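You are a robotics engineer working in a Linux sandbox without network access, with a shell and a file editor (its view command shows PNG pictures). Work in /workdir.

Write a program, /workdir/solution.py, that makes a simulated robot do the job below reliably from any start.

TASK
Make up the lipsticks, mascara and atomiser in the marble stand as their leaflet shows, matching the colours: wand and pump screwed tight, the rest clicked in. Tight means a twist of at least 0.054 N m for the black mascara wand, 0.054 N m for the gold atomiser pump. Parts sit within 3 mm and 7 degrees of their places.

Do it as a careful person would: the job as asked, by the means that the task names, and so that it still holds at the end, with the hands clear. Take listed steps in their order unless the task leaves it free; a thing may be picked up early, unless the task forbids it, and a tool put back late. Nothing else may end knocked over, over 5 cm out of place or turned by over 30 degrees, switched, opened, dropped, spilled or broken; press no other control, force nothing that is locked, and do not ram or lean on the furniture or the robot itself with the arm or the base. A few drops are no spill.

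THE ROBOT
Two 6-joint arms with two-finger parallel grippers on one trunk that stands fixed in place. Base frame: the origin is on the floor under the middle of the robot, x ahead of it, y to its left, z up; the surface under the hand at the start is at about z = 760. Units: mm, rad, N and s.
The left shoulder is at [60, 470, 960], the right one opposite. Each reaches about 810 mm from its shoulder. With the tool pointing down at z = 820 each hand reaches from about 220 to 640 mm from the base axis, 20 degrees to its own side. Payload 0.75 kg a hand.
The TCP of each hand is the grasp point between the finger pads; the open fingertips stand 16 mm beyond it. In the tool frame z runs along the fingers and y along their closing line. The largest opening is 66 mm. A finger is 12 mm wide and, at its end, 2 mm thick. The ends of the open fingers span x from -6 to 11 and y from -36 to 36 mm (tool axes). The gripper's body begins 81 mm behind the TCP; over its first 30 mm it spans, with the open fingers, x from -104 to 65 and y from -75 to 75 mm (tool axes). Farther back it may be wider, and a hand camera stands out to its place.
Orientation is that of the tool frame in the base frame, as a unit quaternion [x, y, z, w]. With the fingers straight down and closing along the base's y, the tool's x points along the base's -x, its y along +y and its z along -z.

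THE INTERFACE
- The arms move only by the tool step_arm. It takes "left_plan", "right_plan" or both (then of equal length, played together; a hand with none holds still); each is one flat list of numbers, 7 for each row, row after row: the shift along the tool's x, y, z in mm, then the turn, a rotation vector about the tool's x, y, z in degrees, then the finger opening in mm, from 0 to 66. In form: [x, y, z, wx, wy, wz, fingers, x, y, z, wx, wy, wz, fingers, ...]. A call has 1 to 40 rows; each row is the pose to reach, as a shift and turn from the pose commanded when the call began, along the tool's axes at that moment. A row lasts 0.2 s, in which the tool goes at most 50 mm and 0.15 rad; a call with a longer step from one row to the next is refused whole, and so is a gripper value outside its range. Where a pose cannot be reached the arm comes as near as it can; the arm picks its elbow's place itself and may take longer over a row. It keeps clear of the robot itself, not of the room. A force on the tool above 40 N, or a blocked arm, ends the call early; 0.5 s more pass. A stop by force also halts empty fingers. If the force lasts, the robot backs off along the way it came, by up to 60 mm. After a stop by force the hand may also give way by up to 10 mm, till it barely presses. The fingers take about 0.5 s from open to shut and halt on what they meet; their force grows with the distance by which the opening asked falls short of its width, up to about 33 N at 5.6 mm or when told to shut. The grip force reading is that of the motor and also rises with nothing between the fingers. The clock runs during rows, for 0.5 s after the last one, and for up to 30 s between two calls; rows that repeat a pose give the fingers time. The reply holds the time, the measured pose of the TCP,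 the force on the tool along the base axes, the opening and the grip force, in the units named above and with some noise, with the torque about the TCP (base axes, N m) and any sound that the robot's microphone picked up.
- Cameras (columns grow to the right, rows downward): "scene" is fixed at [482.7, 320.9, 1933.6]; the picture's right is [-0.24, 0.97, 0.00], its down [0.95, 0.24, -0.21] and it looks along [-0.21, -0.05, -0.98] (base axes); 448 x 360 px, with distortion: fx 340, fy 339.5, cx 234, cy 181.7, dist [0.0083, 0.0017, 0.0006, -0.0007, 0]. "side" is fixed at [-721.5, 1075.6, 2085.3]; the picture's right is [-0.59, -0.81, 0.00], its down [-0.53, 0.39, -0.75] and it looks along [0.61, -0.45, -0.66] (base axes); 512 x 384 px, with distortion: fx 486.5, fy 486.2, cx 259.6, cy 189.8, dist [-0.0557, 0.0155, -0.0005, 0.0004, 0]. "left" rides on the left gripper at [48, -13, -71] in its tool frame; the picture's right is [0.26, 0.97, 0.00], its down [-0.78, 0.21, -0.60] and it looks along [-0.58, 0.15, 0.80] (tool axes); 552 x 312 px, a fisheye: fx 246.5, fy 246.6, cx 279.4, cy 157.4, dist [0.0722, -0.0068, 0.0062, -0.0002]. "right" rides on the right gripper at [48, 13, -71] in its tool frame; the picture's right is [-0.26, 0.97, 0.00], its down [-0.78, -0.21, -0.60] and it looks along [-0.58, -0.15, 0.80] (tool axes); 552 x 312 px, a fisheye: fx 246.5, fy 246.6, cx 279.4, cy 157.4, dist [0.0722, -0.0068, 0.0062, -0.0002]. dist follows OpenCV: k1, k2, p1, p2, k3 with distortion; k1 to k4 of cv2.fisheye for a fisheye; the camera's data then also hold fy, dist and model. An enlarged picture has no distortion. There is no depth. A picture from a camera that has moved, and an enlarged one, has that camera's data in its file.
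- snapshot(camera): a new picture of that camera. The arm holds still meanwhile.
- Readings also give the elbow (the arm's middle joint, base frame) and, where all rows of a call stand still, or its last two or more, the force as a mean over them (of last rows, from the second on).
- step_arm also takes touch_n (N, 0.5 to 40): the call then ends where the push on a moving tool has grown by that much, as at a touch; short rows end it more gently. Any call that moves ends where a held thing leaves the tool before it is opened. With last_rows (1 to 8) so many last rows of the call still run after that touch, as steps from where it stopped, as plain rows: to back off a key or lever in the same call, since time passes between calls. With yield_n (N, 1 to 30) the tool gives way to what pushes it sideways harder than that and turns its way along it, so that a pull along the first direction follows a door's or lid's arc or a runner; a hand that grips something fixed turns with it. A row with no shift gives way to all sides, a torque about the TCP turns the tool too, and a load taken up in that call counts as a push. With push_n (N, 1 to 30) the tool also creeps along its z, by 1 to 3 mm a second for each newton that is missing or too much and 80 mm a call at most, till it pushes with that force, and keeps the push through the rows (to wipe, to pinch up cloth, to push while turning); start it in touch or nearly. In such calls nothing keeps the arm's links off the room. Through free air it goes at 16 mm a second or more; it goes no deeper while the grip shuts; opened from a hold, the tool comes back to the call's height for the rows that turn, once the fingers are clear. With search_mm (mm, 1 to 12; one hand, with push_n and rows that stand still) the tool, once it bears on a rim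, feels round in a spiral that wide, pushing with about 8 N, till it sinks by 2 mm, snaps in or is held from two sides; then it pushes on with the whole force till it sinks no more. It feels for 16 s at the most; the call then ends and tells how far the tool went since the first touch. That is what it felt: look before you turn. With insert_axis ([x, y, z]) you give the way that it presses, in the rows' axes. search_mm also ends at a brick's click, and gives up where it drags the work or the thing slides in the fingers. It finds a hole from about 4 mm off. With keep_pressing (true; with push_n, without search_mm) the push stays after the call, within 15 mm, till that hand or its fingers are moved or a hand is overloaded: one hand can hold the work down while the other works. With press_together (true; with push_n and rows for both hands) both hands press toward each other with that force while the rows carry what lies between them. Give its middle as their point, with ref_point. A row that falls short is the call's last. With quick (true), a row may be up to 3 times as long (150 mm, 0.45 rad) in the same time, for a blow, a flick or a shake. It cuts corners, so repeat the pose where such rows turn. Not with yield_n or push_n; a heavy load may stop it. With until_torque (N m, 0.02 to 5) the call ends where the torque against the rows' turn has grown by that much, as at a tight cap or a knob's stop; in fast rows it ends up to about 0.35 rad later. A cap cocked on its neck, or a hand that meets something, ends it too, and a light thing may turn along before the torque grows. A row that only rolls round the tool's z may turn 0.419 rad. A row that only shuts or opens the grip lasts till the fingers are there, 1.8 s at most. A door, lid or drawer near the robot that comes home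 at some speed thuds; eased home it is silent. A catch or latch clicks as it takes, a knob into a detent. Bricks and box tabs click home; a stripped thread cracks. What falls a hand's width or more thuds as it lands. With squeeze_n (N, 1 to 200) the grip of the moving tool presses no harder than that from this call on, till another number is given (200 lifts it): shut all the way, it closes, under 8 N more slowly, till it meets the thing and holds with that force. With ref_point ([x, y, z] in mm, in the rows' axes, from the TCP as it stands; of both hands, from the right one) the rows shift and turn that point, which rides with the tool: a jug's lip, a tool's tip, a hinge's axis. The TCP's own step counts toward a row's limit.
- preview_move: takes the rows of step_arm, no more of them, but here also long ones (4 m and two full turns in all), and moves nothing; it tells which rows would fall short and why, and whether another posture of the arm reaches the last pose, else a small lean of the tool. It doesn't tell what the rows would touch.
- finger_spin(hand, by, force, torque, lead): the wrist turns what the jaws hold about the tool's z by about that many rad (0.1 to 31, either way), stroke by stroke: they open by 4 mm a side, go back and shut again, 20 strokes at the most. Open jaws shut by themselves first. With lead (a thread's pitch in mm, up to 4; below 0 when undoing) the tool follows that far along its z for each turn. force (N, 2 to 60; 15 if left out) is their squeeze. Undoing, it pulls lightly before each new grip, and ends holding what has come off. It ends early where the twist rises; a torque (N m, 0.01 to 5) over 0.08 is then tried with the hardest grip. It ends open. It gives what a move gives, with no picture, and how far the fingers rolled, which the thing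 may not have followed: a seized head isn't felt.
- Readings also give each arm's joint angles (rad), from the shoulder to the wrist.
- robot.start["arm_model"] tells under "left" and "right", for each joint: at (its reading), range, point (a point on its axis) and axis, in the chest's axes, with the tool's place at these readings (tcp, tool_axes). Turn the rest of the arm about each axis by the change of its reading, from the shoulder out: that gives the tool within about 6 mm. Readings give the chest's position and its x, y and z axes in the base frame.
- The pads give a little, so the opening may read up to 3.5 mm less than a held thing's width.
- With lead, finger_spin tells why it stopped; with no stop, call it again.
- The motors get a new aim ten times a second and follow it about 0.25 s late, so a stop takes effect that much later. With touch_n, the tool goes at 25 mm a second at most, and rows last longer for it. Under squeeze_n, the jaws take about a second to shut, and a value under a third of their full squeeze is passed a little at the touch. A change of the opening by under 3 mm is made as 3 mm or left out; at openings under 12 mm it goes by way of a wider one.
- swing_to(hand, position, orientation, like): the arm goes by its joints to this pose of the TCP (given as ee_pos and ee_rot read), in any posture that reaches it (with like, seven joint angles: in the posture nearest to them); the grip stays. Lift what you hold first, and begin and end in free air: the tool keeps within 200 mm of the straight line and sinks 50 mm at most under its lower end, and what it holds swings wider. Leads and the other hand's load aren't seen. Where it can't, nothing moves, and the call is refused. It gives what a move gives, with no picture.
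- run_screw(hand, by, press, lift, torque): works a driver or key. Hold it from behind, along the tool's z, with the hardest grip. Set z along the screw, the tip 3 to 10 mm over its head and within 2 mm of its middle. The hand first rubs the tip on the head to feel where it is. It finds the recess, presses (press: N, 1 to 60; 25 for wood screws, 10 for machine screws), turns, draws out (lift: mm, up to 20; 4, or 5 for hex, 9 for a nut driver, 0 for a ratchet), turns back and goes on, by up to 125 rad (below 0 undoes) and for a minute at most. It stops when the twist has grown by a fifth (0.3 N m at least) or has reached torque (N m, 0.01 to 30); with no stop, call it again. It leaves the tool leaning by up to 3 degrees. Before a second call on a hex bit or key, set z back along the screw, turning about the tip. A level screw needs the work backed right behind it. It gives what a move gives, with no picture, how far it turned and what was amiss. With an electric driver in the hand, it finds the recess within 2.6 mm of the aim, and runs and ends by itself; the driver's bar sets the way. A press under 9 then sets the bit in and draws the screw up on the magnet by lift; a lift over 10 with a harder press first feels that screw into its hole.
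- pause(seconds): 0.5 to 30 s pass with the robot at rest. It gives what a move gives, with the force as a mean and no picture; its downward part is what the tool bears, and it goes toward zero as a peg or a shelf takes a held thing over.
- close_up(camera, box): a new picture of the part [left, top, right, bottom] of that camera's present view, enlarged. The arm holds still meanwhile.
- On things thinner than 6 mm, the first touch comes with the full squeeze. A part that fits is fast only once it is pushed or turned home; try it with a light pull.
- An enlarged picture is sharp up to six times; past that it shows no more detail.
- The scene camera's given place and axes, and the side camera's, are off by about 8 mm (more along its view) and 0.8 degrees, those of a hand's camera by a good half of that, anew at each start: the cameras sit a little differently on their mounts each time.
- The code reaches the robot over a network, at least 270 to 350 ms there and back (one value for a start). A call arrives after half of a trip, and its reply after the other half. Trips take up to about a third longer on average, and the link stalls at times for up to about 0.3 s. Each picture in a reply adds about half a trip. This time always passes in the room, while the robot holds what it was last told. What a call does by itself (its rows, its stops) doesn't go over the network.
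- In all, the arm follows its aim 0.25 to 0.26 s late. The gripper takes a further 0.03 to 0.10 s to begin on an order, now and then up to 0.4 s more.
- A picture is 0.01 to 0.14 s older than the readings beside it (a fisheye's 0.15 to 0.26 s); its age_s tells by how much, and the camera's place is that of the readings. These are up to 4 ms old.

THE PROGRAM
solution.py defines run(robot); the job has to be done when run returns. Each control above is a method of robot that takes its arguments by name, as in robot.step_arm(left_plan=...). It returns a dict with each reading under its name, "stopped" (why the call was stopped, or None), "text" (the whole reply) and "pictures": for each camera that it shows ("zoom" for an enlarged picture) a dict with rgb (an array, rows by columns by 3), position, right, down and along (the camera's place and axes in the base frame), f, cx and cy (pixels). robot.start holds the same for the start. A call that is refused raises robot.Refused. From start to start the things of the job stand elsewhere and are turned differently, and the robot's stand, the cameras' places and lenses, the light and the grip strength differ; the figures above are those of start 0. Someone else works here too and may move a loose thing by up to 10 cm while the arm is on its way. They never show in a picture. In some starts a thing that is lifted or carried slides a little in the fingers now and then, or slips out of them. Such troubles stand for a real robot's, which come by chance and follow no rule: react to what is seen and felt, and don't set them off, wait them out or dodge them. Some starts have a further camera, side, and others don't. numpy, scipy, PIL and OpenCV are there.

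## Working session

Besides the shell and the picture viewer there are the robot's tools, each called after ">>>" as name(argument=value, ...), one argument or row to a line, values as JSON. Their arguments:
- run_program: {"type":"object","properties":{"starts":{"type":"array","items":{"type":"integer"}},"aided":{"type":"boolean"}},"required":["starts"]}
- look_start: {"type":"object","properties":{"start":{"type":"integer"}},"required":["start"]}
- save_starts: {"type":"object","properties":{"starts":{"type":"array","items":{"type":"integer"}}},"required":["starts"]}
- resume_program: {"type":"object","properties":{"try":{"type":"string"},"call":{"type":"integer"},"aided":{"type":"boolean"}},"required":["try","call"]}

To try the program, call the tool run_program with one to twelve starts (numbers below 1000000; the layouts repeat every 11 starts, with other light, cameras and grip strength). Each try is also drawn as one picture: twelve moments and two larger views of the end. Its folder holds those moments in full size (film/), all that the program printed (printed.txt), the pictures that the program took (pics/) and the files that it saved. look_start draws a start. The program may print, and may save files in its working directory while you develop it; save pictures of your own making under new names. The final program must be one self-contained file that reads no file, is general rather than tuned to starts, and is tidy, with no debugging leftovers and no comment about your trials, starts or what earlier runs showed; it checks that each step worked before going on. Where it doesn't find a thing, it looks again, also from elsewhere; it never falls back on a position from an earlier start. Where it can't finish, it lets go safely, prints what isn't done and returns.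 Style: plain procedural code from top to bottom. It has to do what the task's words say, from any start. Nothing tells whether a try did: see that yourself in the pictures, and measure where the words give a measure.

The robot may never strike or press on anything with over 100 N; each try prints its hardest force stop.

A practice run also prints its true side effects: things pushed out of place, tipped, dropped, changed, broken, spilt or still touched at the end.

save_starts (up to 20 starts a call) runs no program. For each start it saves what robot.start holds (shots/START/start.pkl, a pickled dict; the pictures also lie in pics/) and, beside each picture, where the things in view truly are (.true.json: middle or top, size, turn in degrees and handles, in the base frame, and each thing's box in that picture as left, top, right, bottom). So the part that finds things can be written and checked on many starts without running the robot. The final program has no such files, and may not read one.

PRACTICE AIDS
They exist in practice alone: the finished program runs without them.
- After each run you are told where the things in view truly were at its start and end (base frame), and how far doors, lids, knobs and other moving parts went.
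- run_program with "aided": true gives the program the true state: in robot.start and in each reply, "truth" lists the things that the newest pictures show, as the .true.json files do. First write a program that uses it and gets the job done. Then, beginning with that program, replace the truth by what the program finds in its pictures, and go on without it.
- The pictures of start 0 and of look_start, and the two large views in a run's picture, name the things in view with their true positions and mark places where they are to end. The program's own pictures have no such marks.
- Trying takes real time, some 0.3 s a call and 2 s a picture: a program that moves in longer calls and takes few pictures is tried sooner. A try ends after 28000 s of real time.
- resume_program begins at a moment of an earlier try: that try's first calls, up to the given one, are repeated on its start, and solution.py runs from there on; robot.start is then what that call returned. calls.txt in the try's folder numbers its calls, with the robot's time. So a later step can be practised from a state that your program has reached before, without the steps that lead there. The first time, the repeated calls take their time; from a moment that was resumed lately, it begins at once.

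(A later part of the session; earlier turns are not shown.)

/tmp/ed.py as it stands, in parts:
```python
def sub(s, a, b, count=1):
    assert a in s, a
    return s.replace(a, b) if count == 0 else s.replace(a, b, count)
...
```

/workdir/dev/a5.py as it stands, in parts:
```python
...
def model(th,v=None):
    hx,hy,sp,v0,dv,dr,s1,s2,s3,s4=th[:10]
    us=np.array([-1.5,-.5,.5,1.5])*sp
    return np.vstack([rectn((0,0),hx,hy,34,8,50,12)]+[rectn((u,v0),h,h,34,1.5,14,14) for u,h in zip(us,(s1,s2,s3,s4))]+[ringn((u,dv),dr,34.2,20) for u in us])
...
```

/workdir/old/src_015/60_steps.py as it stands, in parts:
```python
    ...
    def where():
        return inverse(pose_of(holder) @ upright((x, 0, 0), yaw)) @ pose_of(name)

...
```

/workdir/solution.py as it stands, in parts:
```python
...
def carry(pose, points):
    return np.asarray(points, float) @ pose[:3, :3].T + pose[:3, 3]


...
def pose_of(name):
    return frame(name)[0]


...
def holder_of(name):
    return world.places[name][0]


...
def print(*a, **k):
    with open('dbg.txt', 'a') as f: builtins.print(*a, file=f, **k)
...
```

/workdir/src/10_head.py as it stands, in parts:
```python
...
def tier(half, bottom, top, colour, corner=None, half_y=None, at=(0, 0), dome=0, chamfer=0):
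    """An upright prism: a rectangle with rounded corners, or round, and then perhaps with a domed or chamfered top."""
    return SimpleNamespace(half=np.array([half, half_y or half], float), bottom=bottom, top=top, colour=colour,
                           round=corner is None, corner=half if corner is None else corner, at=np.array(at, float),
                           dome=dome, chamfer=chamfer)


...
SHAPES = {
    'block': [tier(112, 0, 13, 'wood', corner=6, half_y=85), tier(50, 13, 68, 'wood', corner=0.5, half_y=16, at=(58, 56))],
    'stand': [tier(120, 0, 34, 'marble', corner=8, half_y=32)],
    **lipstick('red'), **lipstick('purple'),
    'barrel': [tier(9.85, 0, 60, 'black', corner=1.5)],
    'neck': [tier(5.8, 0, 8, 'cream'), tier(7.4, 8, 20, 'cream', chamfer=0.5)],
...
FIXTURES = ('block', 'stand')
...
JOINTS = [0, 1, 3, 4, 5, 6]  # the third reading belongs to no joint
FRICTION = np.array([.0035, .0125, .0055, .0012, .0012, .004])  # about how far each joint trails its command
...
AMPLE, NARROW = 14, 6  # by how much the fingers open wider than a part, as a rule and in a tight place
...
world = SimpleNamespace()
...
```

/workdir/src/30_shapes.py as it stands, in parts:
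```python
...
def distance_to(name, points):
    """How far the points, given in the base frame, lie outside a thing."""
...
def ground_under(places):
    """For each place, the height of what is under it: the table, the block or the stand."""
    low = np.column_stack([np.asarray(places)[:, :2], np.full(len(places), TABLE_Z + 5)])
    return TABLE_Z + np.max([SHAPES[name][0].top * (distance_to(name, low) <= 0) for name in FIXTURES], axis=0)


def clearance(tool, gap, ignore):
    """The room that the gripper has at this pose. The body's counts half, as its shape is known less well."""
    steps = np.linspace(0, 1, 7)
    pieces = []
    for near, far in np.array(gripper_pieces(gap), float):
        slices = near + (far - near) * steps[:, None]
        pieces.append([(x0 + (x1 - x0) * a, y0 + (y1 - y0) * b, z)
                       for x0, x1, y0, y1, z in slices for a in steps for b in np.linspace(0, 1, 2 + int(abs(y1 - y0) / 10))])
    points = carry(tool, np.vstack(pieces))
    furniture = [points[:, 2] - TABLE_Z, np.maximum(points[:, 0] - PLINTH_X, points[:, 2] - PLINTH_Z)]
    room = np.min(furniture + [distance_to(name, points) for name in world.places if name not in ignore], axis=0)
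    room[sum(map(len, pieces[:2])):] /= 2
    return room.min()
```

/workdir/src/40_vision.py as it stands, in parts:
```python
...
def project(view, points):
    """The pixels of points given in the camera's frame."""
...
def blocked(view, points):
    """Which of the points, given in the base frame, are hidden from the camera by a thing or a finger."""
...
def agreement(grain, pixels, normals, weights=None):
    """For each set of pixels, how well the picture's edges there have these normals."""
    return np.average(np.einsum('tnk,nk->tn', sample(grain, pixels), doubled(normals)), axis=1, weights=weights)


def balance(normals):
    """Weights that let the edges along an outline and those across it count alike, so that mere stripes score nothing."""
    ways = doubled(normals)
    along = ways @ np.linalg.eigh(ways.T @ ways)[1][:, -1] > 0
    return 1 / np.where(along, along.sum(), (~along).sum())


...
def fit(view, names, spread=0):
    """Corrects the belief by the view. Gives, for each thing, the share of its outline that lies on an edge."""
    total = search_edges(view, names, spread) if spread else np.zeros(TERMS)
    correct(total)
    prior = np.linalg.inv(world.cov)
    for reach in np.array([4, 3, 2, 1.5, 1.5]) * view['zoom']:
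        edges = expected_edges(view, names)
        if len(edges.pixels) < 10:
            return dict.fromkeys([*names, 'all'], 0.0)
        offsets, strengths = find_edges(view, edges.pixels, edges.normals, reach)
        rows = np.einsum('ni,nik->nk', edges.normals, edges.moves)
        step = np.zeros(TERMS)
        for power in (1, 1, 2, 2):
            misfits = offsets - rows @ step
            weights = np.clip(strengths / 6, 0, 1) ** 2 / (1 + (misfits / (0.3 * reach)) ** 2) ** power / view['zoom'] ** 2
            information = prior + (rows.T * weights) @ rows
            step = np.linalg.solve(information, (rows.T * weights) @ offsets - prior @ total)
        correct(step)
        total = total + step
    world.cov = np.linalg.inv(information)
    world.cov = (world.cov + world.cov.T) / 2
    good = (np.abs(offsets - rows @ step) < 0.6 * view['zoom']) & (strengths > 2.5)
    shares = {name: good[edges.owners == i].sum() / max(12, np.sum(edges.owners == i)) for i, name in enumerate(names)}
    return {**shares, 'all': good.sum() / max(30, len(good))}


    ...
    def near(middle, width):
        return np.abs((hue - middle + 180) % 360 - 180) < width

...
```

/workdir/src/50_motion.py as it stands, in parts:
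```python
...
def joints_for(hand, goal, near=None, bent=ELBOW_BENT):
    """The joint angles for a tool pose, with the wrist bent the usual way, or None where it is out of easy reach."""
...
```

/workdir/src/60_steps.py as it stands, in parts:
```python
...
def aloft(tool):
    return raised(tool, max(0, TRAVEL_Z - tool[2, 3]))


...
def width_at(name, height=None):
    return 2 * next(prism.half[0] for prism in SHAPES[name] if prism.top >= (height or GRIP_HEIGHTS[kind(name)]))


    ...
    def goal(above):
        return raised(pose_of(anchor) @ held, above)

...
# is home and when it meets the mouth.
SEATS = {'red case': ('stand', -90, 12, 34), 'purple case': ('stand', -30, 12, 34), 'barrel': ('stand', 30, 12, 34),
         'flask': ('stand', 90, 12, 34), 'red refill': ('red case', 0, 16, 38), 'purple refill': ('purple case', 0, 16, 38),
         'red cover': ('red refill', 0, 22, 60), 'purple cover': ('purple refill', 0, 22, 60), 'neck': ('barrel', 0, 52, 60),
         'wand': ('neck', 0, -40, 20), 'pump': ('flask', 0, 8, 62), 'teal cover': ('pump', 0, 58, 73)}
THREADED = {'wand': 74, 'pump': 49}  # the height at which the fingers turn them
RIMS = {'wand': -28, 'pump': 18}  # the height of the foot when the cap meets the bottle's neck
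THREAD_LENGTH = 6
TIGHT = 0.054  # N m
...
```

```bash
cd /workdir/runs; grep -n -B12 -A3 "come down on" 039_start72/dbg.txt | cut -c1-170 | head -60; grep -n -B8 -A3 "come down on" 039_start75/dbg.txt | cut -c1-170 | head -30; grep -h "MOVED" 039_*/dbg.txt | cut -c1-150 | head -40
```

```text
202-  fit 152 #241 left z2.0 flask(1) all 0.72 own 0.72 B -1.00 S -1.00 moved [ 0.15 -0.05  8.51] [-3.98 -0.19 -0.08]
203-  fit 153 #241 left z2.0 flask(1) all 0.75 own 0.75 B -1.00 S -1.00 moved [0.14 7.62 8.65] [ 8.02 -0.15 -0.  ]
204-  fit 154 #241 left z2.0 flask(1) all 0.53 own 0.53 B -1.00 S -1.00 moved [14.83  6.96  2.54] [  6.64 -11.74  -2.45]
205-  confirm table 6 [0.74 0.74 0.74 0.33 0.61 0.74 0.76 0.65 0.62 0.64 0.58 0.53 0.74 0.61 0.61 0.7  0.71] [np.float64(0.8), np.float64(0.72)]
206-found flask table [327.48  25.01 774.  ] [0.24 0.97 0.01] [([324.0, 26.0, 774.0], 90)]
207-pick up flask left 55.0 -0.82
208-  fit 155 #244 left z1.0 barrel(13) all 0.56 own 0.00 B 0.57 S 0.00 moved [1.06 1.43 0.51] [ 0.09 -0.17  0.14]
209-  fit 156 #244 left z1.0 flask(1) all 0.90 own 0.90 B -1.00 S -1.00 moved [0.12 0.61 0.23] [ 0.19  0.09 -0.03]
210-  fit 157 #246 left z1.0 barrel(13) all 0.76 own 0.00 B 0.83 S 0.00 moved [-0.11  0.79  0.48] [ 0.07 -0.08  0.1 ]
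211-  fit 158 #246 left z1.0 flask(1) all 0.80 own 0.80 B -1.00 S -1.00 moved [0.11 0.2  0.23] [-0.04  0.02 -0.04]
212-  fit 159 #248 left z1.0 barrel(13) all 0.80 own 0.00 B 0.50 S 0.00 moved [0.   0.29 0.28] [ 0.04 -0.05  0.03]
213-  fit 160 #248 left z1.0 flask(1) all 0.77 own 0.77 B -1.00 S -1.00 moved [ 0.07 -0.27  0.05] [ 0.02 -0.03 -0.02]
214:Trouble: the left hand has come down on something
215-== MARK mishap flask call 249
216-  fit 161 #258 right z1.0 pump(9) all 0.66 own 0.65 B 0.76 S -1.00 moved [ 0.4  -0.58  0.1 ] [ 0.01 -0.02 -0.12]
217-  fit 162 #261 left z1.0 barrel(4) all 0.94 own 0.90 B -1.00 S 0.95 moved [-1.21 -0.8  -0.95] [-0.03  0.17 -0.14]
--
266-  fit 210 #272 left z2.0 flask(1) all 0.76 own 0.76 B -1.00 S -1.00 moved [0.09 7.56 8.93] [ 7.96 -0.21  0.02]
267-  fit 211 #272 left z2.0 flask(1) all 0.46 own 0.46 B -1.00 S -1.00 moved [14.68  6.91  2.75] [  6.58 -11.84  -2.44]
268-  fit 212 #272 left z2.0 flask(1) all 0.75 own 0.75 B -1.00 S -1.00 moved [ 0.11 -0.07  8.75] [-4.05 -0.18 -0.07]
269-  confirm table 1 [0.76 0.79 0.77 0.31 0.59 0.76 0.78 0.6  0.59 0.6  0.64 0.6  0.77 0.61 0.63 0.73 0.76] [np.float64(0.83), np.float64(0.74)]
270-found flask table [326.86  24.76 774.01] [0.24 0.97 0.01] [([324.0, 26.0, 774.0], 90)]
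271-pick up flask left 55.0 -0.82
272-  fit 213 #275 left z1.0 barrel(13) all 0.60 own 0.00 B 0.57 S 0.00 moved [0.5  0.38 0.16] [-0.03 -0.06  0.13]
273-  fit 214 #275 left z1.0 flask(1) all 0.96 own 0.96 B -1.00 S -1.00 moved [0.11 0.34 0.45] [-0.04  0.06 -0.01]
274-  fit 215 #277 left z1.0 barrel(13) all 0.77 own 0.00 B 0.88 S 0.00 moved [0.09 0.37 0.33] [ 0.02 -0.07  0.06]
275-  fit 216 #277 left z1.0 flask(1) all 0.78 own 0.78 B -1.00 S -1.00 moved [0.04 0.04 0.23] [ 0.02 -0.01 -0.01]
276-  fit 217 #279 left z1.0 barrel(13) all 0.73 own 0.00 B 0.50 S 0.00 moved [-0.21  0.07 -0.03] [-0.04  0.04  0.07]
277-  fit 218 #279 left z1.0 flask(1) all 0.87 own 0.87 B -1.00 S -1.00 moved [-0.03  0.21  0.05] [0.66 0.12 0.01]
278:Trouble: the left hand has come down on something
279-== MARK mishap flask call 280
280-  fit 219 #289 right z1.0 pump(9) all 0.65 own 0.54 B 0.74 S -1.00 moved [ 0.64 -0.34  0.09] [-0.   -0.05 -0.03]
281-  fit 220 #292 left z1.0 barrel(4) all 0.92 own 0.89 B -1.00 S 0.91 moved [-0.78 -0.74 -0.52] [-0.02  0.11 -0.15]
547-  fit 391 #697 left z1.3 barrel(13) all 0.70 own 0.69 B 0.00 S 0.81 moved [0.27 0.4  0.27] [ 0.05 -0.01  0.02]
548-  fit 392 #697 left z1.3 neck(1) all 0.78 own 0.78 B -1.00 S -1.00 moved [0.16 0.1  0.05] [-0.05  0.06  0.  ]
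549-seated neck [ 0.08  0.17 52.05] 0.0 [np.float64(0.78)] [([424.0, 153.0, 834.0], 0)]
550-== MARK done neck True call 697 [ 4.1 13.4  6.   1.9  1.3  4.5] [ 3.5 14.8  4.7  1.5  0.4  2.1]
551-transfer wand left 45.0
552-  fit 393 #700 left z1.0 wand(14) all 0.62 own 0.50 B 0.74 S 0.00 moved [ 0.05  1.54 -0.14] [ 0.01 -0.12  0.21]
553-  fit 394 #702 left z1.0 wand(14) all 0.62 own 0.47 B 0.74 S 0.00 moved [ 0.25 -0.27 -0.11] [-0.01 -0.04 -0.02]
554-  fit 395 #704 left z1.0 wand(14) all 0.62 own 0.48 B 0.76 S 0.00 moved [0.25 0.34 0.34] [ 0.07 -0.07  0.02]
555:Trouble: the left hand has come down on something
556-== MARK mishap wand call 710
557-  fit 396 #719 right z1.0 pump(4) all 0.79 own 0.74 B 0.91 S -1.00 moved [ 0.11  0.04 -0.19] [-0.   -0.03 -0.07]
558-  fit 397 #722 left z1.0 neck(10) all 0.76 own 0.77 B -1.00 S 0.96 moved [ 0.45 -0.93  0.06] [ 0.   -0.    0.04]
   !!! MOVED #694 teal atomiser flask [457.0, 93.0, 803.0] -18.0 -> [452.0, 97.0, 803.0] -20.0 0
```

```bash
cd /workdir/dev; cat t17.py; python3 t17.py 039_start75 699 712 2>&1 | cut -c1-220; python3 t17.py 039_start72 243 250 2>&1 | cut -c1-220; grep -n -B6 -A2 "MOVED" ../runs/039_*/dbg.txt | cut -c1-200
```

```text
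import pickle,sys,numpy as np
log=pickle.load(open(f'/workdir/runs/{sys.argv[1]}/log.pkl','rb')); a,b=int(sys.argv[2]),int(sys.argv[3]); hand=sys.argv[4]; words=sys.argv[5:]
for n,k,kw,r in log:
    if a<=n<=b:
        t=[(t['name'][-14:],t['centre'],t['yaw'],t['tilt']) for t in r.get('truth',[]) or [] if any(w in t['name'] for w in words)]
        plan=[np.round(v[-7:],1).tolist() for kk,v in kw.items() if kk==hand+'_plan']
        print(n,k[:5],r.get('clock'),plan,kw.get('squeeze_n',''),r.get(hand+'_ee_pos'),r.get(hand+'_finger_gap'),r.get(hand+'_gripper_force'),r.get(hand+'_ft_force'),r.get(hand+'_ft_torque'),t,(r.get('stopped') or '')[:30])
Traceback (most recent call last):
  File "/workdir/dev/t17.py", line 2, in <module>
    log=pickle.load(open(f'/workdir/runs/{sys.argv[1]}/log.pkl','rb')); a,b=int(sys.argv[2]),int(sys.argv[3]); hand=sys.argv[4]; words=sys.argv[5:]
                                                                                                                    ~~~~~~~~^^^
IndexError: list index out of range
Traceback (most recent call last):
  File "/workdir/dev/t17.py", line 2, in <module>
    log=pickle.load(open(f'/workdir/runs/{sys.argv[1]}/log.pkl','rb')); a,b=int(sys.argv[2]),int(sys.argv[3]); hand=sys.argv[4]; words=sys.argv[5:]
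                                                                                                                    ~~~~~~~~^^^
IndexError: list index out of range
../runs/039_start72/dbg.txt-697-  fit 533 #687 left z2.3 neck(1) all 0.65 own 0.65 B -1.00 S -1.00 moved [ 0.01 -0.14  0.36] [-0.15 -0.11  0.  ]
../runs/039_start72/dbg.txt-698-  fit 534 #689 left z1.0 barrel(13) all 0.78 own 0.00 B 0.97 S 0.82 moved [-0.19  0.13  0.49] [ 0.02 -0.02  0.02]
../runs/039_start72/dbg.txt-699-  fit 535 #689 left z1.0 neck(1) all 0.52 own 0.52 B -1.00 S -1.00 moved [0.03 0.76 0.43] [-0.11 -0.03 -0.  ]
../runs/039_start72/dbg.txt-700-  fit 536 #691 left z1.0 barrel(13) all 0.80 own 0.00 B 1.00 S 0.86 moved [ 0.22 -0.15  0.72] [-0.03 -0.1  -0.02]
../runs/039_start72/dbg.txt-701-  fit 537 #691 left z1.0 neck(1) all 0.54 own 0.54 B -1.00 S -1.00 moved [0.04 0.07 0.1 ] [ 0.56 -0.01 -0.  ]
../runs/039_start72/dbg.txt-702-at grasp [-0.57 -0.42 -0.95 -0.    0.   -0.  ]
../runs/039_start72/dbg.txt:703:   !!! MOVED #694 teal atomiser flask [457.0, 93.0, 803.0] -18.0 -> [452.0, 97.0, 803.0] -20.0 0
../runs/039_start72/dbg.txt-704-  fit 538 #697 left z1.6 neck(1) all 0.70 own 0.70 B -1.00 S -1.00 moved [ 0.76 -1.09 -1.52] [-1.91 -0.24 -0.02]
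../runs/039_start72/dbg.txt-705-in hand [-15.96   0.97   9.05] 12.8
```

```bash
cd /workdir/dev; python3 t17.py 039_start75 699 712 left wand 2>&1 | cut -c1-260; python3 t17.py 039_start72 243 250 left flask block 2>&1 | cut -c1-300; python3 t17.py 039_start72 688 697 left neck stand 2>&1 | cut -c1-300; ls ../runs/039_start75/fits | grep "39[3-5]"
```

```text
699 step_ 1280.0 [[66.2, -38.1, 37.7, 5.2, 14.8, -49.1, 35.0]]  [481.8, -98.5, 904.5] 35.2 0.1 [-6.6, 8.6, 0.9] [0.16, -0.04, -0.08] [('k mascara wand', [485.0, -106.0, 825.0], -78.0, 0)] 
700 snaps None []  None None None None None [('k mascara wand', [485.0, -106.0, 825.0], -78.0, 0)] 
701 step_ 1282.0 [[15.3, -0.7, -13.6, 0.4, 1.6, 0.1, 35.0]]  [483.0, -99.8, 908.8] 35.2 0.0 [-3.0, 2.1, -3.5] [-0.07, -0.08, -0.02] [('k mascara wand', [485.0, -106.0, 825.0], -78.0, 0)] 
702 snaps None []  None None None None None [('k mascara wand', [485.0, -106.0, 825.0], -78.0, 0)] 
703 step_ 1284.4 [[-34.2, 0.3, 27.5, -0.3, -2.0, 0.6, 35.0]]  [483.3, -99.4, 890.1] 35.2 0.0 [1.7, -1.1, 1.9] [0.13, 0.07, 0.01] [('k mascara wand', [485.0, -106.0, 825.0], -78.0, 0)] 
704 snaps None []  None None None None None [('k mascara wand', [485.0, -106.0, 825.0], -78.0, 0)] 
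705 step_ 1287.1 [[-5.2, 1.7, 2.6, -0.3, -0.4, -0.4, 35.0]]  [480.3, -97.8, 880.2] 35.2 0.0 [-2.2, 2.7, 1.4] [0.0, 0.06, -0.04] [('k mascara wand', [485.0, -106.0, 825.0], -78.0, 0)] 
706 step_ 1289.4 [[3.7, -0.4, -2.4, 0.2, 0.2, 0.2, 35.0]]  [480.2, -99.3, 883.8] 35.2 0.0 [-2.1, 2.5, 0.6] [0.03, 0.0, 0.01] [('k mascara wand', [485.0, -106.0, 825.0], -78.0, 0)] 
707 step_ 1291.2 [[-17.2, -7.0, 15.8, 0.3, 0.1, -0.5, 35.0]]  [481.7, -98.6, 863.5] 35.2 0.1 [1.4, -2.7, 3.0] [0.07, 0.06, -0.06] [('k mascara wand', [485.0, -106.0, 825.0], -78.0, 0)] 
708 step_ 1293.2 [[-2.8, -1.8, 1.5, 0.5, -0.3, -0.0, 35.0]]  [483.5, -96.1, 860.6] 35.2 0.0 [0.8, -0.6, 2.8] [0.13, 0.1, 0.0] [('k mascara wand', [485.0, -106.0, 825.0], -78.0, 0)] 
709 step_ 1295.3 [[0.3, 3.3, 0.6, -0.5, -0.0, -0.1, 35.0]]  [480.0, -96.4, 853.9] 35.2 0.0 [-8.1, 9.7, 1.6] [0.1, 0.09, 0.03] [('k mascara wand', [485.0, -106.0, 825.0], -78.0, 0)] 
710 step_ 1297.3 [[6.0, 0.3, -3.3, 0.1, 1.1, 0.3, 35.0]]  [480.4, -100.0, 867.3] 35.2 0.1 [0.2, -0.3, 2.4] [0.1, 0.11, -0.04] [('k mascara wand', [485.0, -106.0, 825.0], -78.0, 0)] 
711 pause 1299.1 []  [480.5, -99.7, 866.6] 35.2 0.1 [-0.8, -0.9, 2.0] [0.05, 0.08, -0.07] [('k mascara wand', [485.0, -106.0, 825.0], -78.0, 0)] 
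712 step_ 1300.3 [[0.0, 0.0, 0.0, 0.0, 0.0, 0.0, 51.2]] 200 [480.9, -99.0, 866.0] 51.2 0.0 [-2.3, 3.1, 1.8] [-0.09, -0.09, -0.03] [('k mascara wand', [485.0, -106.0, 825.0], -78.0, 0)] 
243 step_ 446.9 [[18.7, -17.6, 9.9, 5.2, 6.8, -45.4, 42.0]]  [328.6, 45.3, 899.0] 41.8 0.0 [2.3, -2.6, 0.9] [0.07, -0.02, -0.11] [('atomiser flask', [324.0, 26.0, 774.0], 166.0, 90), ('refill block', [407.0, -94.0, 794.0], -104.0, 0)] 
244 snaps None []  None None None None None [('atomiser flask', [324.0, 26.0, 774.0], 166.0, 90), ('refill block', [407.0, -94.0, 794.0], -104.0, 0)] 
245 step_ 449.6 [[-45.4, -2.6, 62.3, -0.0, 0.2, 0.2, 42.0]]  [328.0, 45.3, 826.2] 41.8 0.1 [1.3, -1.2, 1.9] [0.07, 0.04, -0.01] [('atomiser flask', [324.0, 26.0, 774.0], 166.0, 90), ('refill block', [407.0, -94.0, 794.0], -104.0, 0)] 
246 snaps None []  None None None None None [('atomiser flask', [324.0, 26.0, 774.0], 166.0, 90), ('refill block', [407.0, -94.0, 794.0], -104.0, 0)] 
247 step_ 452.1 [[-12.1, 0.1, 17.1, 0.1, -0.1, -0.0, 42.0]]  [327.8, 45.6, 804.4] 41.8 0.0 [0.4, 0.2, 3.1] [0.06, 0.05, 0.02] [('atomiser flask', [324.0, 26.0, 774.0], 166.0, 90), ('refill block', [407.0, -94.0, 794.0], -104.0, 0)] 
248 snaps None []  None None None None None [('atomiser flask', [324.0, 26.0, 774.0], 166.0, 90), ('refill block', [407.0, -94.0, 794.0], -104.0, 0)] 
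249 step_ 454.9 [[-14.8, 0.3, 21.1, 0.0, -0.1, 0.1, 42.0]]  [329.1, 44.0, 786.3] 41.5 0.0 [-1.9, 4.1, 9.8] [0.0, -0.04, -0.01] [('atomiser flask', [324.0, 26.0, 774.0], 166.0, 90), ('refill block', [407.0, -94.0, 794.0], -104.0, 0)] 
250 pause 456.7 []  [329.1, 44.0, 786.3] 41.5 0.0 [-2.4, 3.9, 10.3] [-0.07, -0.07, -0.01] [('atomiser flask', [324.0, 26.0, 774.0], 166.0, 90), ('refill block', [407.0, -94.0, 794.0], -104.0, 0)] 
688 step_ 1294.3 [[-16.5, -4.5, 88.5, 1.6, 0.2, 0.0, 28.8]]  [406.1, 75.3, 824.5] 29.0 0.0 [1.4, -0.8, 2.8] [0.01, 0.12, -0.04] [('marble stand', [485.0, 178.0, 777.0], -108.0, 0), ('e mascara neck', [400.0, 75.0, 767.0], 125.0, 90)] 
689 snaps None []  None None None None None [('marble stand', [485.0, 178.0, 777.0], -108.0, 0), ('e mascara neck', [400.0, 75.0, 767.0], 125.0, 90)] 
690 step_ 1296.7 [[-6.0, -3.2, 27.8, 0.3, -0.1, -0.0, 28.8]]  [404.6, 77.5, 797.2] 29.0 0.1 [0.4, -2.0, 2.8] [0.07, 0.1, -0.03] [('marble stand', [485.0, 178.0, 777.0], -108.0, 0), ('e mascara neck', [400.0, 75.0, 767.0], 125.0, 90)] 
691 snaps None []  None None None None None [('marble stand', [485.0, 178.0, 777.0], -108.0, 0), ('e mascara neck', [400.0, 75.0, 767.0], 125.0, 90)] 
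692 step_ 1299.1 [[-2.9, 0.5, 16.6, 0.0, 0.1, 0.5, 28.8]]  [403.8, 78.7, 779.4] 29.0 0.0 [-1.2, 0.9, 3.1] [-0.02, 0.06, 0.03] [('marble stand', [485.0, 178.0, 777.0], -108.0, 0), ('e mascara neck', [400.0, 75.0, 767.0], 125.0, 90)] 
693 step_ 1301.2 [[0.4, 0.4, 0.7, -0.1, -0.1, -0.0, 28.8]]  [405.5, 78.4, 780.5] 29.0 0.0 [0.0, -0.4, 2.7] [0.05, 0.09, -0.07] [('marble stand', [485.0, 178.0, 777.0], -108.0, 0), ('e mascara neck', [400.0, 75.0, 767.0], 125.0, 90)] 
694 step_ 1302.5 [[0.0, 0.0, 0.0, 0.0, 0.0, 0.0, 0.0]] 200 [403.9, 77.0, 779.5] 12.8 33.4 [-2.7, 4.0, 3.9] [-0.14, 0.03, -0.05] [('marble stand', [482.0, 181.0, 777.0], -110.0, 0), ('e mascara neck', [399.0, 74.0, 767.0], 127.0, 90)] 
695 step_ 1304.1 [[6.7, 7.8, -27.3, -1.9, 0.3, -0.3, 0.0]]  [402.2, 77.6, 787.5] 12.8 32.6 [-0.6, -0.2, -4.9] [-0.07, -0.08, 0.04] [('marble stand', [482.0, 181.0, 777.0], -110.0, 0), ('e mascara neck', [398.0, 74.0, 775.0], 127.0, 90)] 
696 step_ 1306.0 [[10.2, 0.1, -49.3, -0.0, 0.0, -0.1, 0.0]]  [402.6, 78.4, 839.5] 12.8 33.0 [-1.5, 0.9, -3.5] [-0.07, -0.06, 0.02] [('marble stand', [482.0, 181.0, 777.0], -110.0, 0), ('e mascara neck', [398.0, 75.0, 827.0], 127.0, 90)] 
697 close None []  None None None None None [('marble stand', [482.0, 181.0, 777.0], -110.0, 0), ('e mascara neck', [398.0, 75.0, 827.0], 127.0, 90)] 
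393.jpg
393.pkl
394.jpg
394.pkl
395.jpg
395.pkl
```

```bash
cd /workdir/src; cp -r /workdir/src /workdir/old/src_039; cat > final.sh <<'EOF'
#!/bin/sh
# builds the final program: the numbered sources without their logging lines
cd /workdir/src && cat [1-9]0_*.py | grep -vP "^\s*(mark\(|print\((?!f'Trouble|'Not done))" > /workdir/solution.py
EOF
chmod +x final.sh; ./final.sh; cd ..; python3 - <<'EOF'
import ast,re
s=open('solution.py').read(); t=ast.parse(s)
print(len(s.splitlines()))
for i,l in enumerate(s.splitlines(),1):
    if len(l)>120: print(i,len(l),l)
names=[n.name for n in t.body if isinstance(n,(ast.FunctionDef,ast.ClassDef))]+[x.id for n in t.body if isinstance(n,ast.Assign) for tt in n.targets for x in ast.walk(tt) if isinstance(x,ast.Name)]
for n in names:
    if len(re.findall(r'\b'+n+r'\b',s))<2: print('unused',n)
import builtins,symtable
def walk(tb):
    for sy in tb.get_symbols():
        if sy.is_global() and sy.get_name() not in names and not hasattr(builtins,sy.get_name()) and sy.get_name() not in ('np','cv2','SimpleNamespace','ConvexHull','Rotation'): print('undefined',tb.get_name(),sy.get_name())
        if tb.get_type()=='function' and sy.is_local() and not sy.is_referenced() and not sy.get_name().startswith(('_','.')) and not any(sy.get_name() in [x.get_name() for x in c.get_symbols()] for c in tb.get_children()): print('unread',tb.get_name(),sy.get_name())
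    for c in tb.get_children(): walk(c)
walk(symtable.symtable(s,'s','exec'))
print(re.findall(r'.*print.*',s))
EOF
```

```text
1746
34 123     'block': [tier(112, 0, 13, 'wood', corner=6, half_y=85), tier(50, 13, 68, 'wood', corner=0.5, half_y=16, at=(58, 56))],
64 121 ELBOW_BENT, ELBOW_LEAST = 0.65, 0.45  # a straight arm moves roughly: the bend that is planned for, and the least allowed
385 122         result |= np.where(slope <= -1e-9, crossing, 0).max(1) < np.where(slope > -1e-9, crossing, 1).min(1).clip(None, 1)
424 126                        for x0, x1, y0, y1, z in slices for a in steps for b in np.linspace(0, 1, 2 + int(abs(y1 - y0) / 10))])
529 122     """Weights that let the edges along an outline and those across it count alike, so that mere stripes score nothing."""
548 125     for scatter, blur, count in ((1.2, 2.0, 4000), (0.5, 1.5, 1500), (0.3, 1.0, 1500), (0.15, 1.0, 1500), (0.08, 0.5, 1500)):
551 128         scores = agreement(cv2.GaussianBlur(grain, (0, 0), blur * view['zoom']), places, normals) - 0.002 * (trials ** 2).sum(1)
570 123             weights = np.clip(strengths / 6, 0, 1) ** 2 / (1 + (misfits / (0.3 * reach)) ** 2) ** power / view['zoom'] ** 2
723 126         free &= (ground_under(places) == centre[2]) & (np.min([distance_to(other, places) for other in FIXTURES], axis=0) > 6)
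737 126                 scores = agreement(grain, project(view, carry(to_camera, points + tried[:, None])), normals, balance(normals))
753 123             axes=axes / np.linalg.norm(axes, axis=1, keepdims=True), points=carry(chest, np.array(model['point'])[JOINTS]),
860 124             overshoot = (arm.angles - readings - aim + start).clip(-0.008, 0.008) * (lead - first_lead) / (2 * arm.friction)
1070 123     room = np.min([distance_to(other, spots) for other in SHAPES if holder_of(other) == 'table' and other != name], axis=0)
1100 122     world.arms[hand].opening = max(width + AMPLE, width + NARROW, key=lambda gap: min(clearance(goal(0), gap, [name]), 0))
1218 124          'flask': ('stand', 90, 12, 34), 'red refill': ('red case', 0, 16, 38), 'purple refill': ('purple case', 0, 16, 38),
1219 125          'red cover': ('red refill', 0, 22, 60), 'purple cover': ('purple refill', 0, 22, 60), 'neck': ('barrel', 0, 52, 60),
1253 123         if joints_for('left', aloft(tool), bent=bent) is not None and clearance(tool, width_at(name) + AMPLE, [name]) > -1:
1388 121     """The turns of a long part about its axis that the slanting tool can give it here: cost, turn and joints of each."""
1582 121     """The four likeliest ways, so many mm apart, in which the view shows a part standing or lying about these places."""
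1596 122     """Checks in enlarged pictures what looks like a part within radius of a place, and its pocket or seat if close by."""
1598 124     homes = [(holder, local) for holder, local in homes if np.linalg.norm((pose_of(holder) @ local)[:2, 3] - near[:2]) < 50]
undefined top i
undefined top name
unread rectangle centre
unread rectangle z
unread rectangle run
unread rectangle count
unread silhouette count
unread gripper_pieces gap
unread gripper_pieces side
unread finger_outline y
unread ground_under low
unread clearance ignore
unread expected_edges tool_twists
unread colour_search score
unread search_table masks
unread search_table colours
unread push strain
unread free_spots name
unread plan_transfer ends
unread confirm_part flip
["        print(f'Trouble: {trouble}')", "    print('Not done: ' + ', '.join(left) if left else 'All parts are in their places.')"]
```

```bash
cd /workdir/src; cat > /tmp/e2.py <<'EOF'
exec(open('/tmp/ed.py').read())
def edit(f,*pairs):
    p='/workdir/src/'+f; s=open(p).read()
    for a,b in pairs: s=sub(s,a,b)
    open(p,'w').write(s)
edit('10_head.py',
("""    'block': [tier(112, 0, 13, 'wood', corner=6, half_y=85), tier(50, 13, 68, 'wood', corner=0.5, half_y=16, at=(58, 56))],
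""","""    'block': [tier(112, 0, 13, 'wood', corner=6, half_y=85),
              tier(50, 13, 68, 'wood', corner=0.5, half_y=16, at=(58, 56))],
"""),
("# a straight arm moves roughly: the bend that is planned for, and the least allowed","# a straight arm moves roughly: the bend planned for, and the least allowed"))
edit('30_shapes.py',
("""        result |= np.where(slope <= -1e-9, crossing, 0).max(1) < np.where(slope > -1e-9, crossing, 1).min(1).clip(None, 1)
""","""        enters, leaves = np.where(slope <= -1e-9, crossing, 0).max(1), np.where(slope > -1e-9, crossing, 1).min(1)
        result |= enters < leaves.clip(None, 1)
"""),
("""        pieces.append([(x0 + (x1 - x0) * a, y0 + (y1 - y0) * b, z)
                       for x0, x1, y0, y1, z in slices for a in steps for b in np.linspace(0, 1, 2 + int(abs(y1 - y0) / 10))])
""","""        pieces.append([(x0 + (x1 - x0) * a, y0 + (y1 - y0) * b, z) for x0, x1, y0, y1, z in slices
                       for a in steps for b in np.linspace(0, 1, 2 + int(abs(y1 - y0) / 10))])
"""))
edit('40_vision.py',
('"""Weights that let the edges along an outline and those across it count alike, so that mere stripes score nothing."""',
 '"""Weights that let the edges along an outline and across it count alike, so that mere stripes score nothing."""'),
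("""    for scatter, blur, count in ((1.2, 2.0, 4000), (0.5, 1.5, 1500), (0.3, 1.0, 1500), (0.15, 1.0, 1500), (0.08, 0.5, 1500)):
""","""    for scatter, blur in ((1.2, 2.0), (0.5, 1.5), (0.3, 1.0), (0.15, 1.0), (0.08, 0.5)):
        count = 4000 if scatter > 1 else 1500
"""),
("""        scores = agreement(cv2.GaussianBlur(grain, (0, 0), blur * view['zoom']), places, normals) - 0.002 * (trials ** 2).sum(1)
        best = trials[np.argsort(-scores)[:30]]
""","""        scores = agreement(cv2.GaussianBlur(grain, (0, 0), blur * view['zoom']), places, normals)
        best = trials[np.argsort(0.002 * (trials ** 2).sum(1) - scores)[:30]]
"""),
("""            misfits = offsets - rows @ step
            weights = np.clip(strengths / 6, 0, 1) ** 2 / (1 + (misfits / (0.3 * reach)) ** 2) ** power / view['zoom'] ** 2
""","""            misfits = (offsets - rows @ step) / (0.3 * reach)
            weights = (np.clip(strengths / 6, 0, 1) / view['zoom']) ** 2 / (1 + misfits ** 2) ** power
"""),
("""        free &= (ground_under(places) == centre[2]) & (np.min([distance_to(other, places) for other in FIXTURES], axis=0) > 6)
        free &= ~blocked(view, places)
""","""        free &= np.min([distance_to(other, places) for other in FIXTURES], axis=0) > 6
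        free &= (ground_under(places) == centre[2]) & ~blocked(view, places)
"""),
("""                scores = agreement(grain, project(view, carry(to_camera, points + tried[:, None])), normals, balance(normals))
                scores += 0.3 * tint[tint > 0.25]
""","""                pixels = project(view, carry(to_camera, points + tried[:, None]))
                scores = agreement(grain, pixels, normals, balance(normals)) + 0.3 * tint[tint > 0.25]
"""))
edit('50_motion.py',
("""            axes=axes / np.linalg.norm(axes, axis=1, keepdims=True), points=carry(chest, np.array(model['point'])[JOINTS]),
""","""            axes=axes / np.linalg.norm(axes, axis=1, keepdims=True),
            points=carry(chest, np.array(model['point'])[JOINTS]),
"""),
("""            overshoot = (arm.angles - readings - aim + start).clip(-0.008, 0.008) * (lead - first_lead) / (2 * arm.friction)
            arm.friction = (arm.friction - 0.08 * slid * overshoot).clip(0.3 * FRICTION, 1.7 * FRICTION)
""","""            turned_back = slid * (lead - first_lead) / (2 * arm.friction)
            overshoot = (arm.angles - readings - aim + start).clip(-0.008, 0.008) * turned_back
            arm.friction = (arm.friction - 0.08 * overshoot).clip(0.3 * FRICTION, 1.7 * FRICTION)
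"""))
edit('60_steps.py',
("""    room = np.min([distance_to(other, spots) for other in SHAPES if holder_of(other) == 'table' and other != name], axis=0)
""","""    others = [other for other in SHAPES if holder_of(other) == 'table' and other != name]
    room = np.min([distance_to(other, spots) for other in others], axis=0)
"""),
("""    world.arms[hand].opening = max(width + AMPLE, width + NARROW, key=lambda gap: min(clearance(goal(0), gap, [name]), 0))
""","""    ample, narrow = (clearance(goal(0), width + margin, [name]) for margin in (AMPLE, NARROW))
    world.arms[hand].opening = width + (NARROW if ample < min(narrow, 0) else AMPLE)
"""),
("""SEATS = {'red case': ('stand', -90, 12, 34), 'purple case': ('stand', -30, 12, 34), 'barrel': ('stand', 30, 12, 34),
         'flask': ('stand', 90, 12, 34), 'red refill': ('red case', 0, 16, 38), 'purple refill': ('purple case', 0, 16, 38),
         'red cover': ('red refill', 0, 22, 60), 'purple cover': ('purple refill', 0, 22, 60), 'neck': ('barrel', 0, 52, 60),
         'wand': ('neck', 0, -40, 20), 'pump': ('flask', 0, 8, 62), 'teal cover': ('pump', 0, 58, 73)}
""","""SEATS = {'red case': ('stand', -90, 12, 34), 'purple case': ('stand', -30, 12, 34),
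         'barrel': ('stand', 30, 12, 34), 'flask': ('stand', 90, 12, 34),
         'red refill': ('red case', 0, 16, 38), 'purple refill': ('purple case', 0, 16, 38),
         'red cover': ('red refill', 0, 22, 60), 'purple cover': ('purple refill', 0, 22, 60),
         'neck': ('barrel', 0, 52, 60), 'wand': ('neck', 0, -40, 20),
         'pump': ('flask', 0, 8, 62), 'teal cover': ('pump', 0, 58, 73)}
"""),
("""        if joints_for('left', aloft(tool), bent=bent) is not None and clearance(tool, width_at(name) + AMPLE, [name]) > -1:
""","""        reached = joints_for('left', aloft(tool), bent=bent) is not None
        if reached and clearance(tool, width_at(name) + AMPLE, [name]) > -1:
"""),
('"""The turns of a long part about its axis that the slanting tool can give it here: cost, turn and joints of each."""',
 '"""The turns about its axis that the slanting tool can give a long part here: cost, turn and joints of each."""'))
edit('70_job.py',
('"""The four likeliest ways, so many mm apart, in which the view shows a part standing or lying about these places."""',
 '"""The four likeliest ways, so many mm apart, in which the view shows a part stand or lie about these places."""'),
('"""Checks in enlarged pictures what looks like a part within radius of a place, and its pocket or seat if close by."""',
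 '"""Checks in enlarged pictures what looks like a part within radius of a place, and its pocket or seat if near."""'),
("""    homes = [(holder, local) for holder, local in homes if np.linalg.norm((pose_of(holder) @ local)[:2, 3] - near[:2]) < 50]
""","""    homes = [(holder, local) for holder, local in homes
             if np.linalg.norm((pose_of(holder) @ local)[:2, 3] - near[:2]) < 50]
"""))
EOF
python3 /tmp/e2.py; ./final.sh; awk 'length>120' ../solution.py; python3 -c "import ast;ast.parse(open('/workdir/solution.py').read())"; cp ../solution.py /workdir/old/final_040.py
```

```text
(no output)
```

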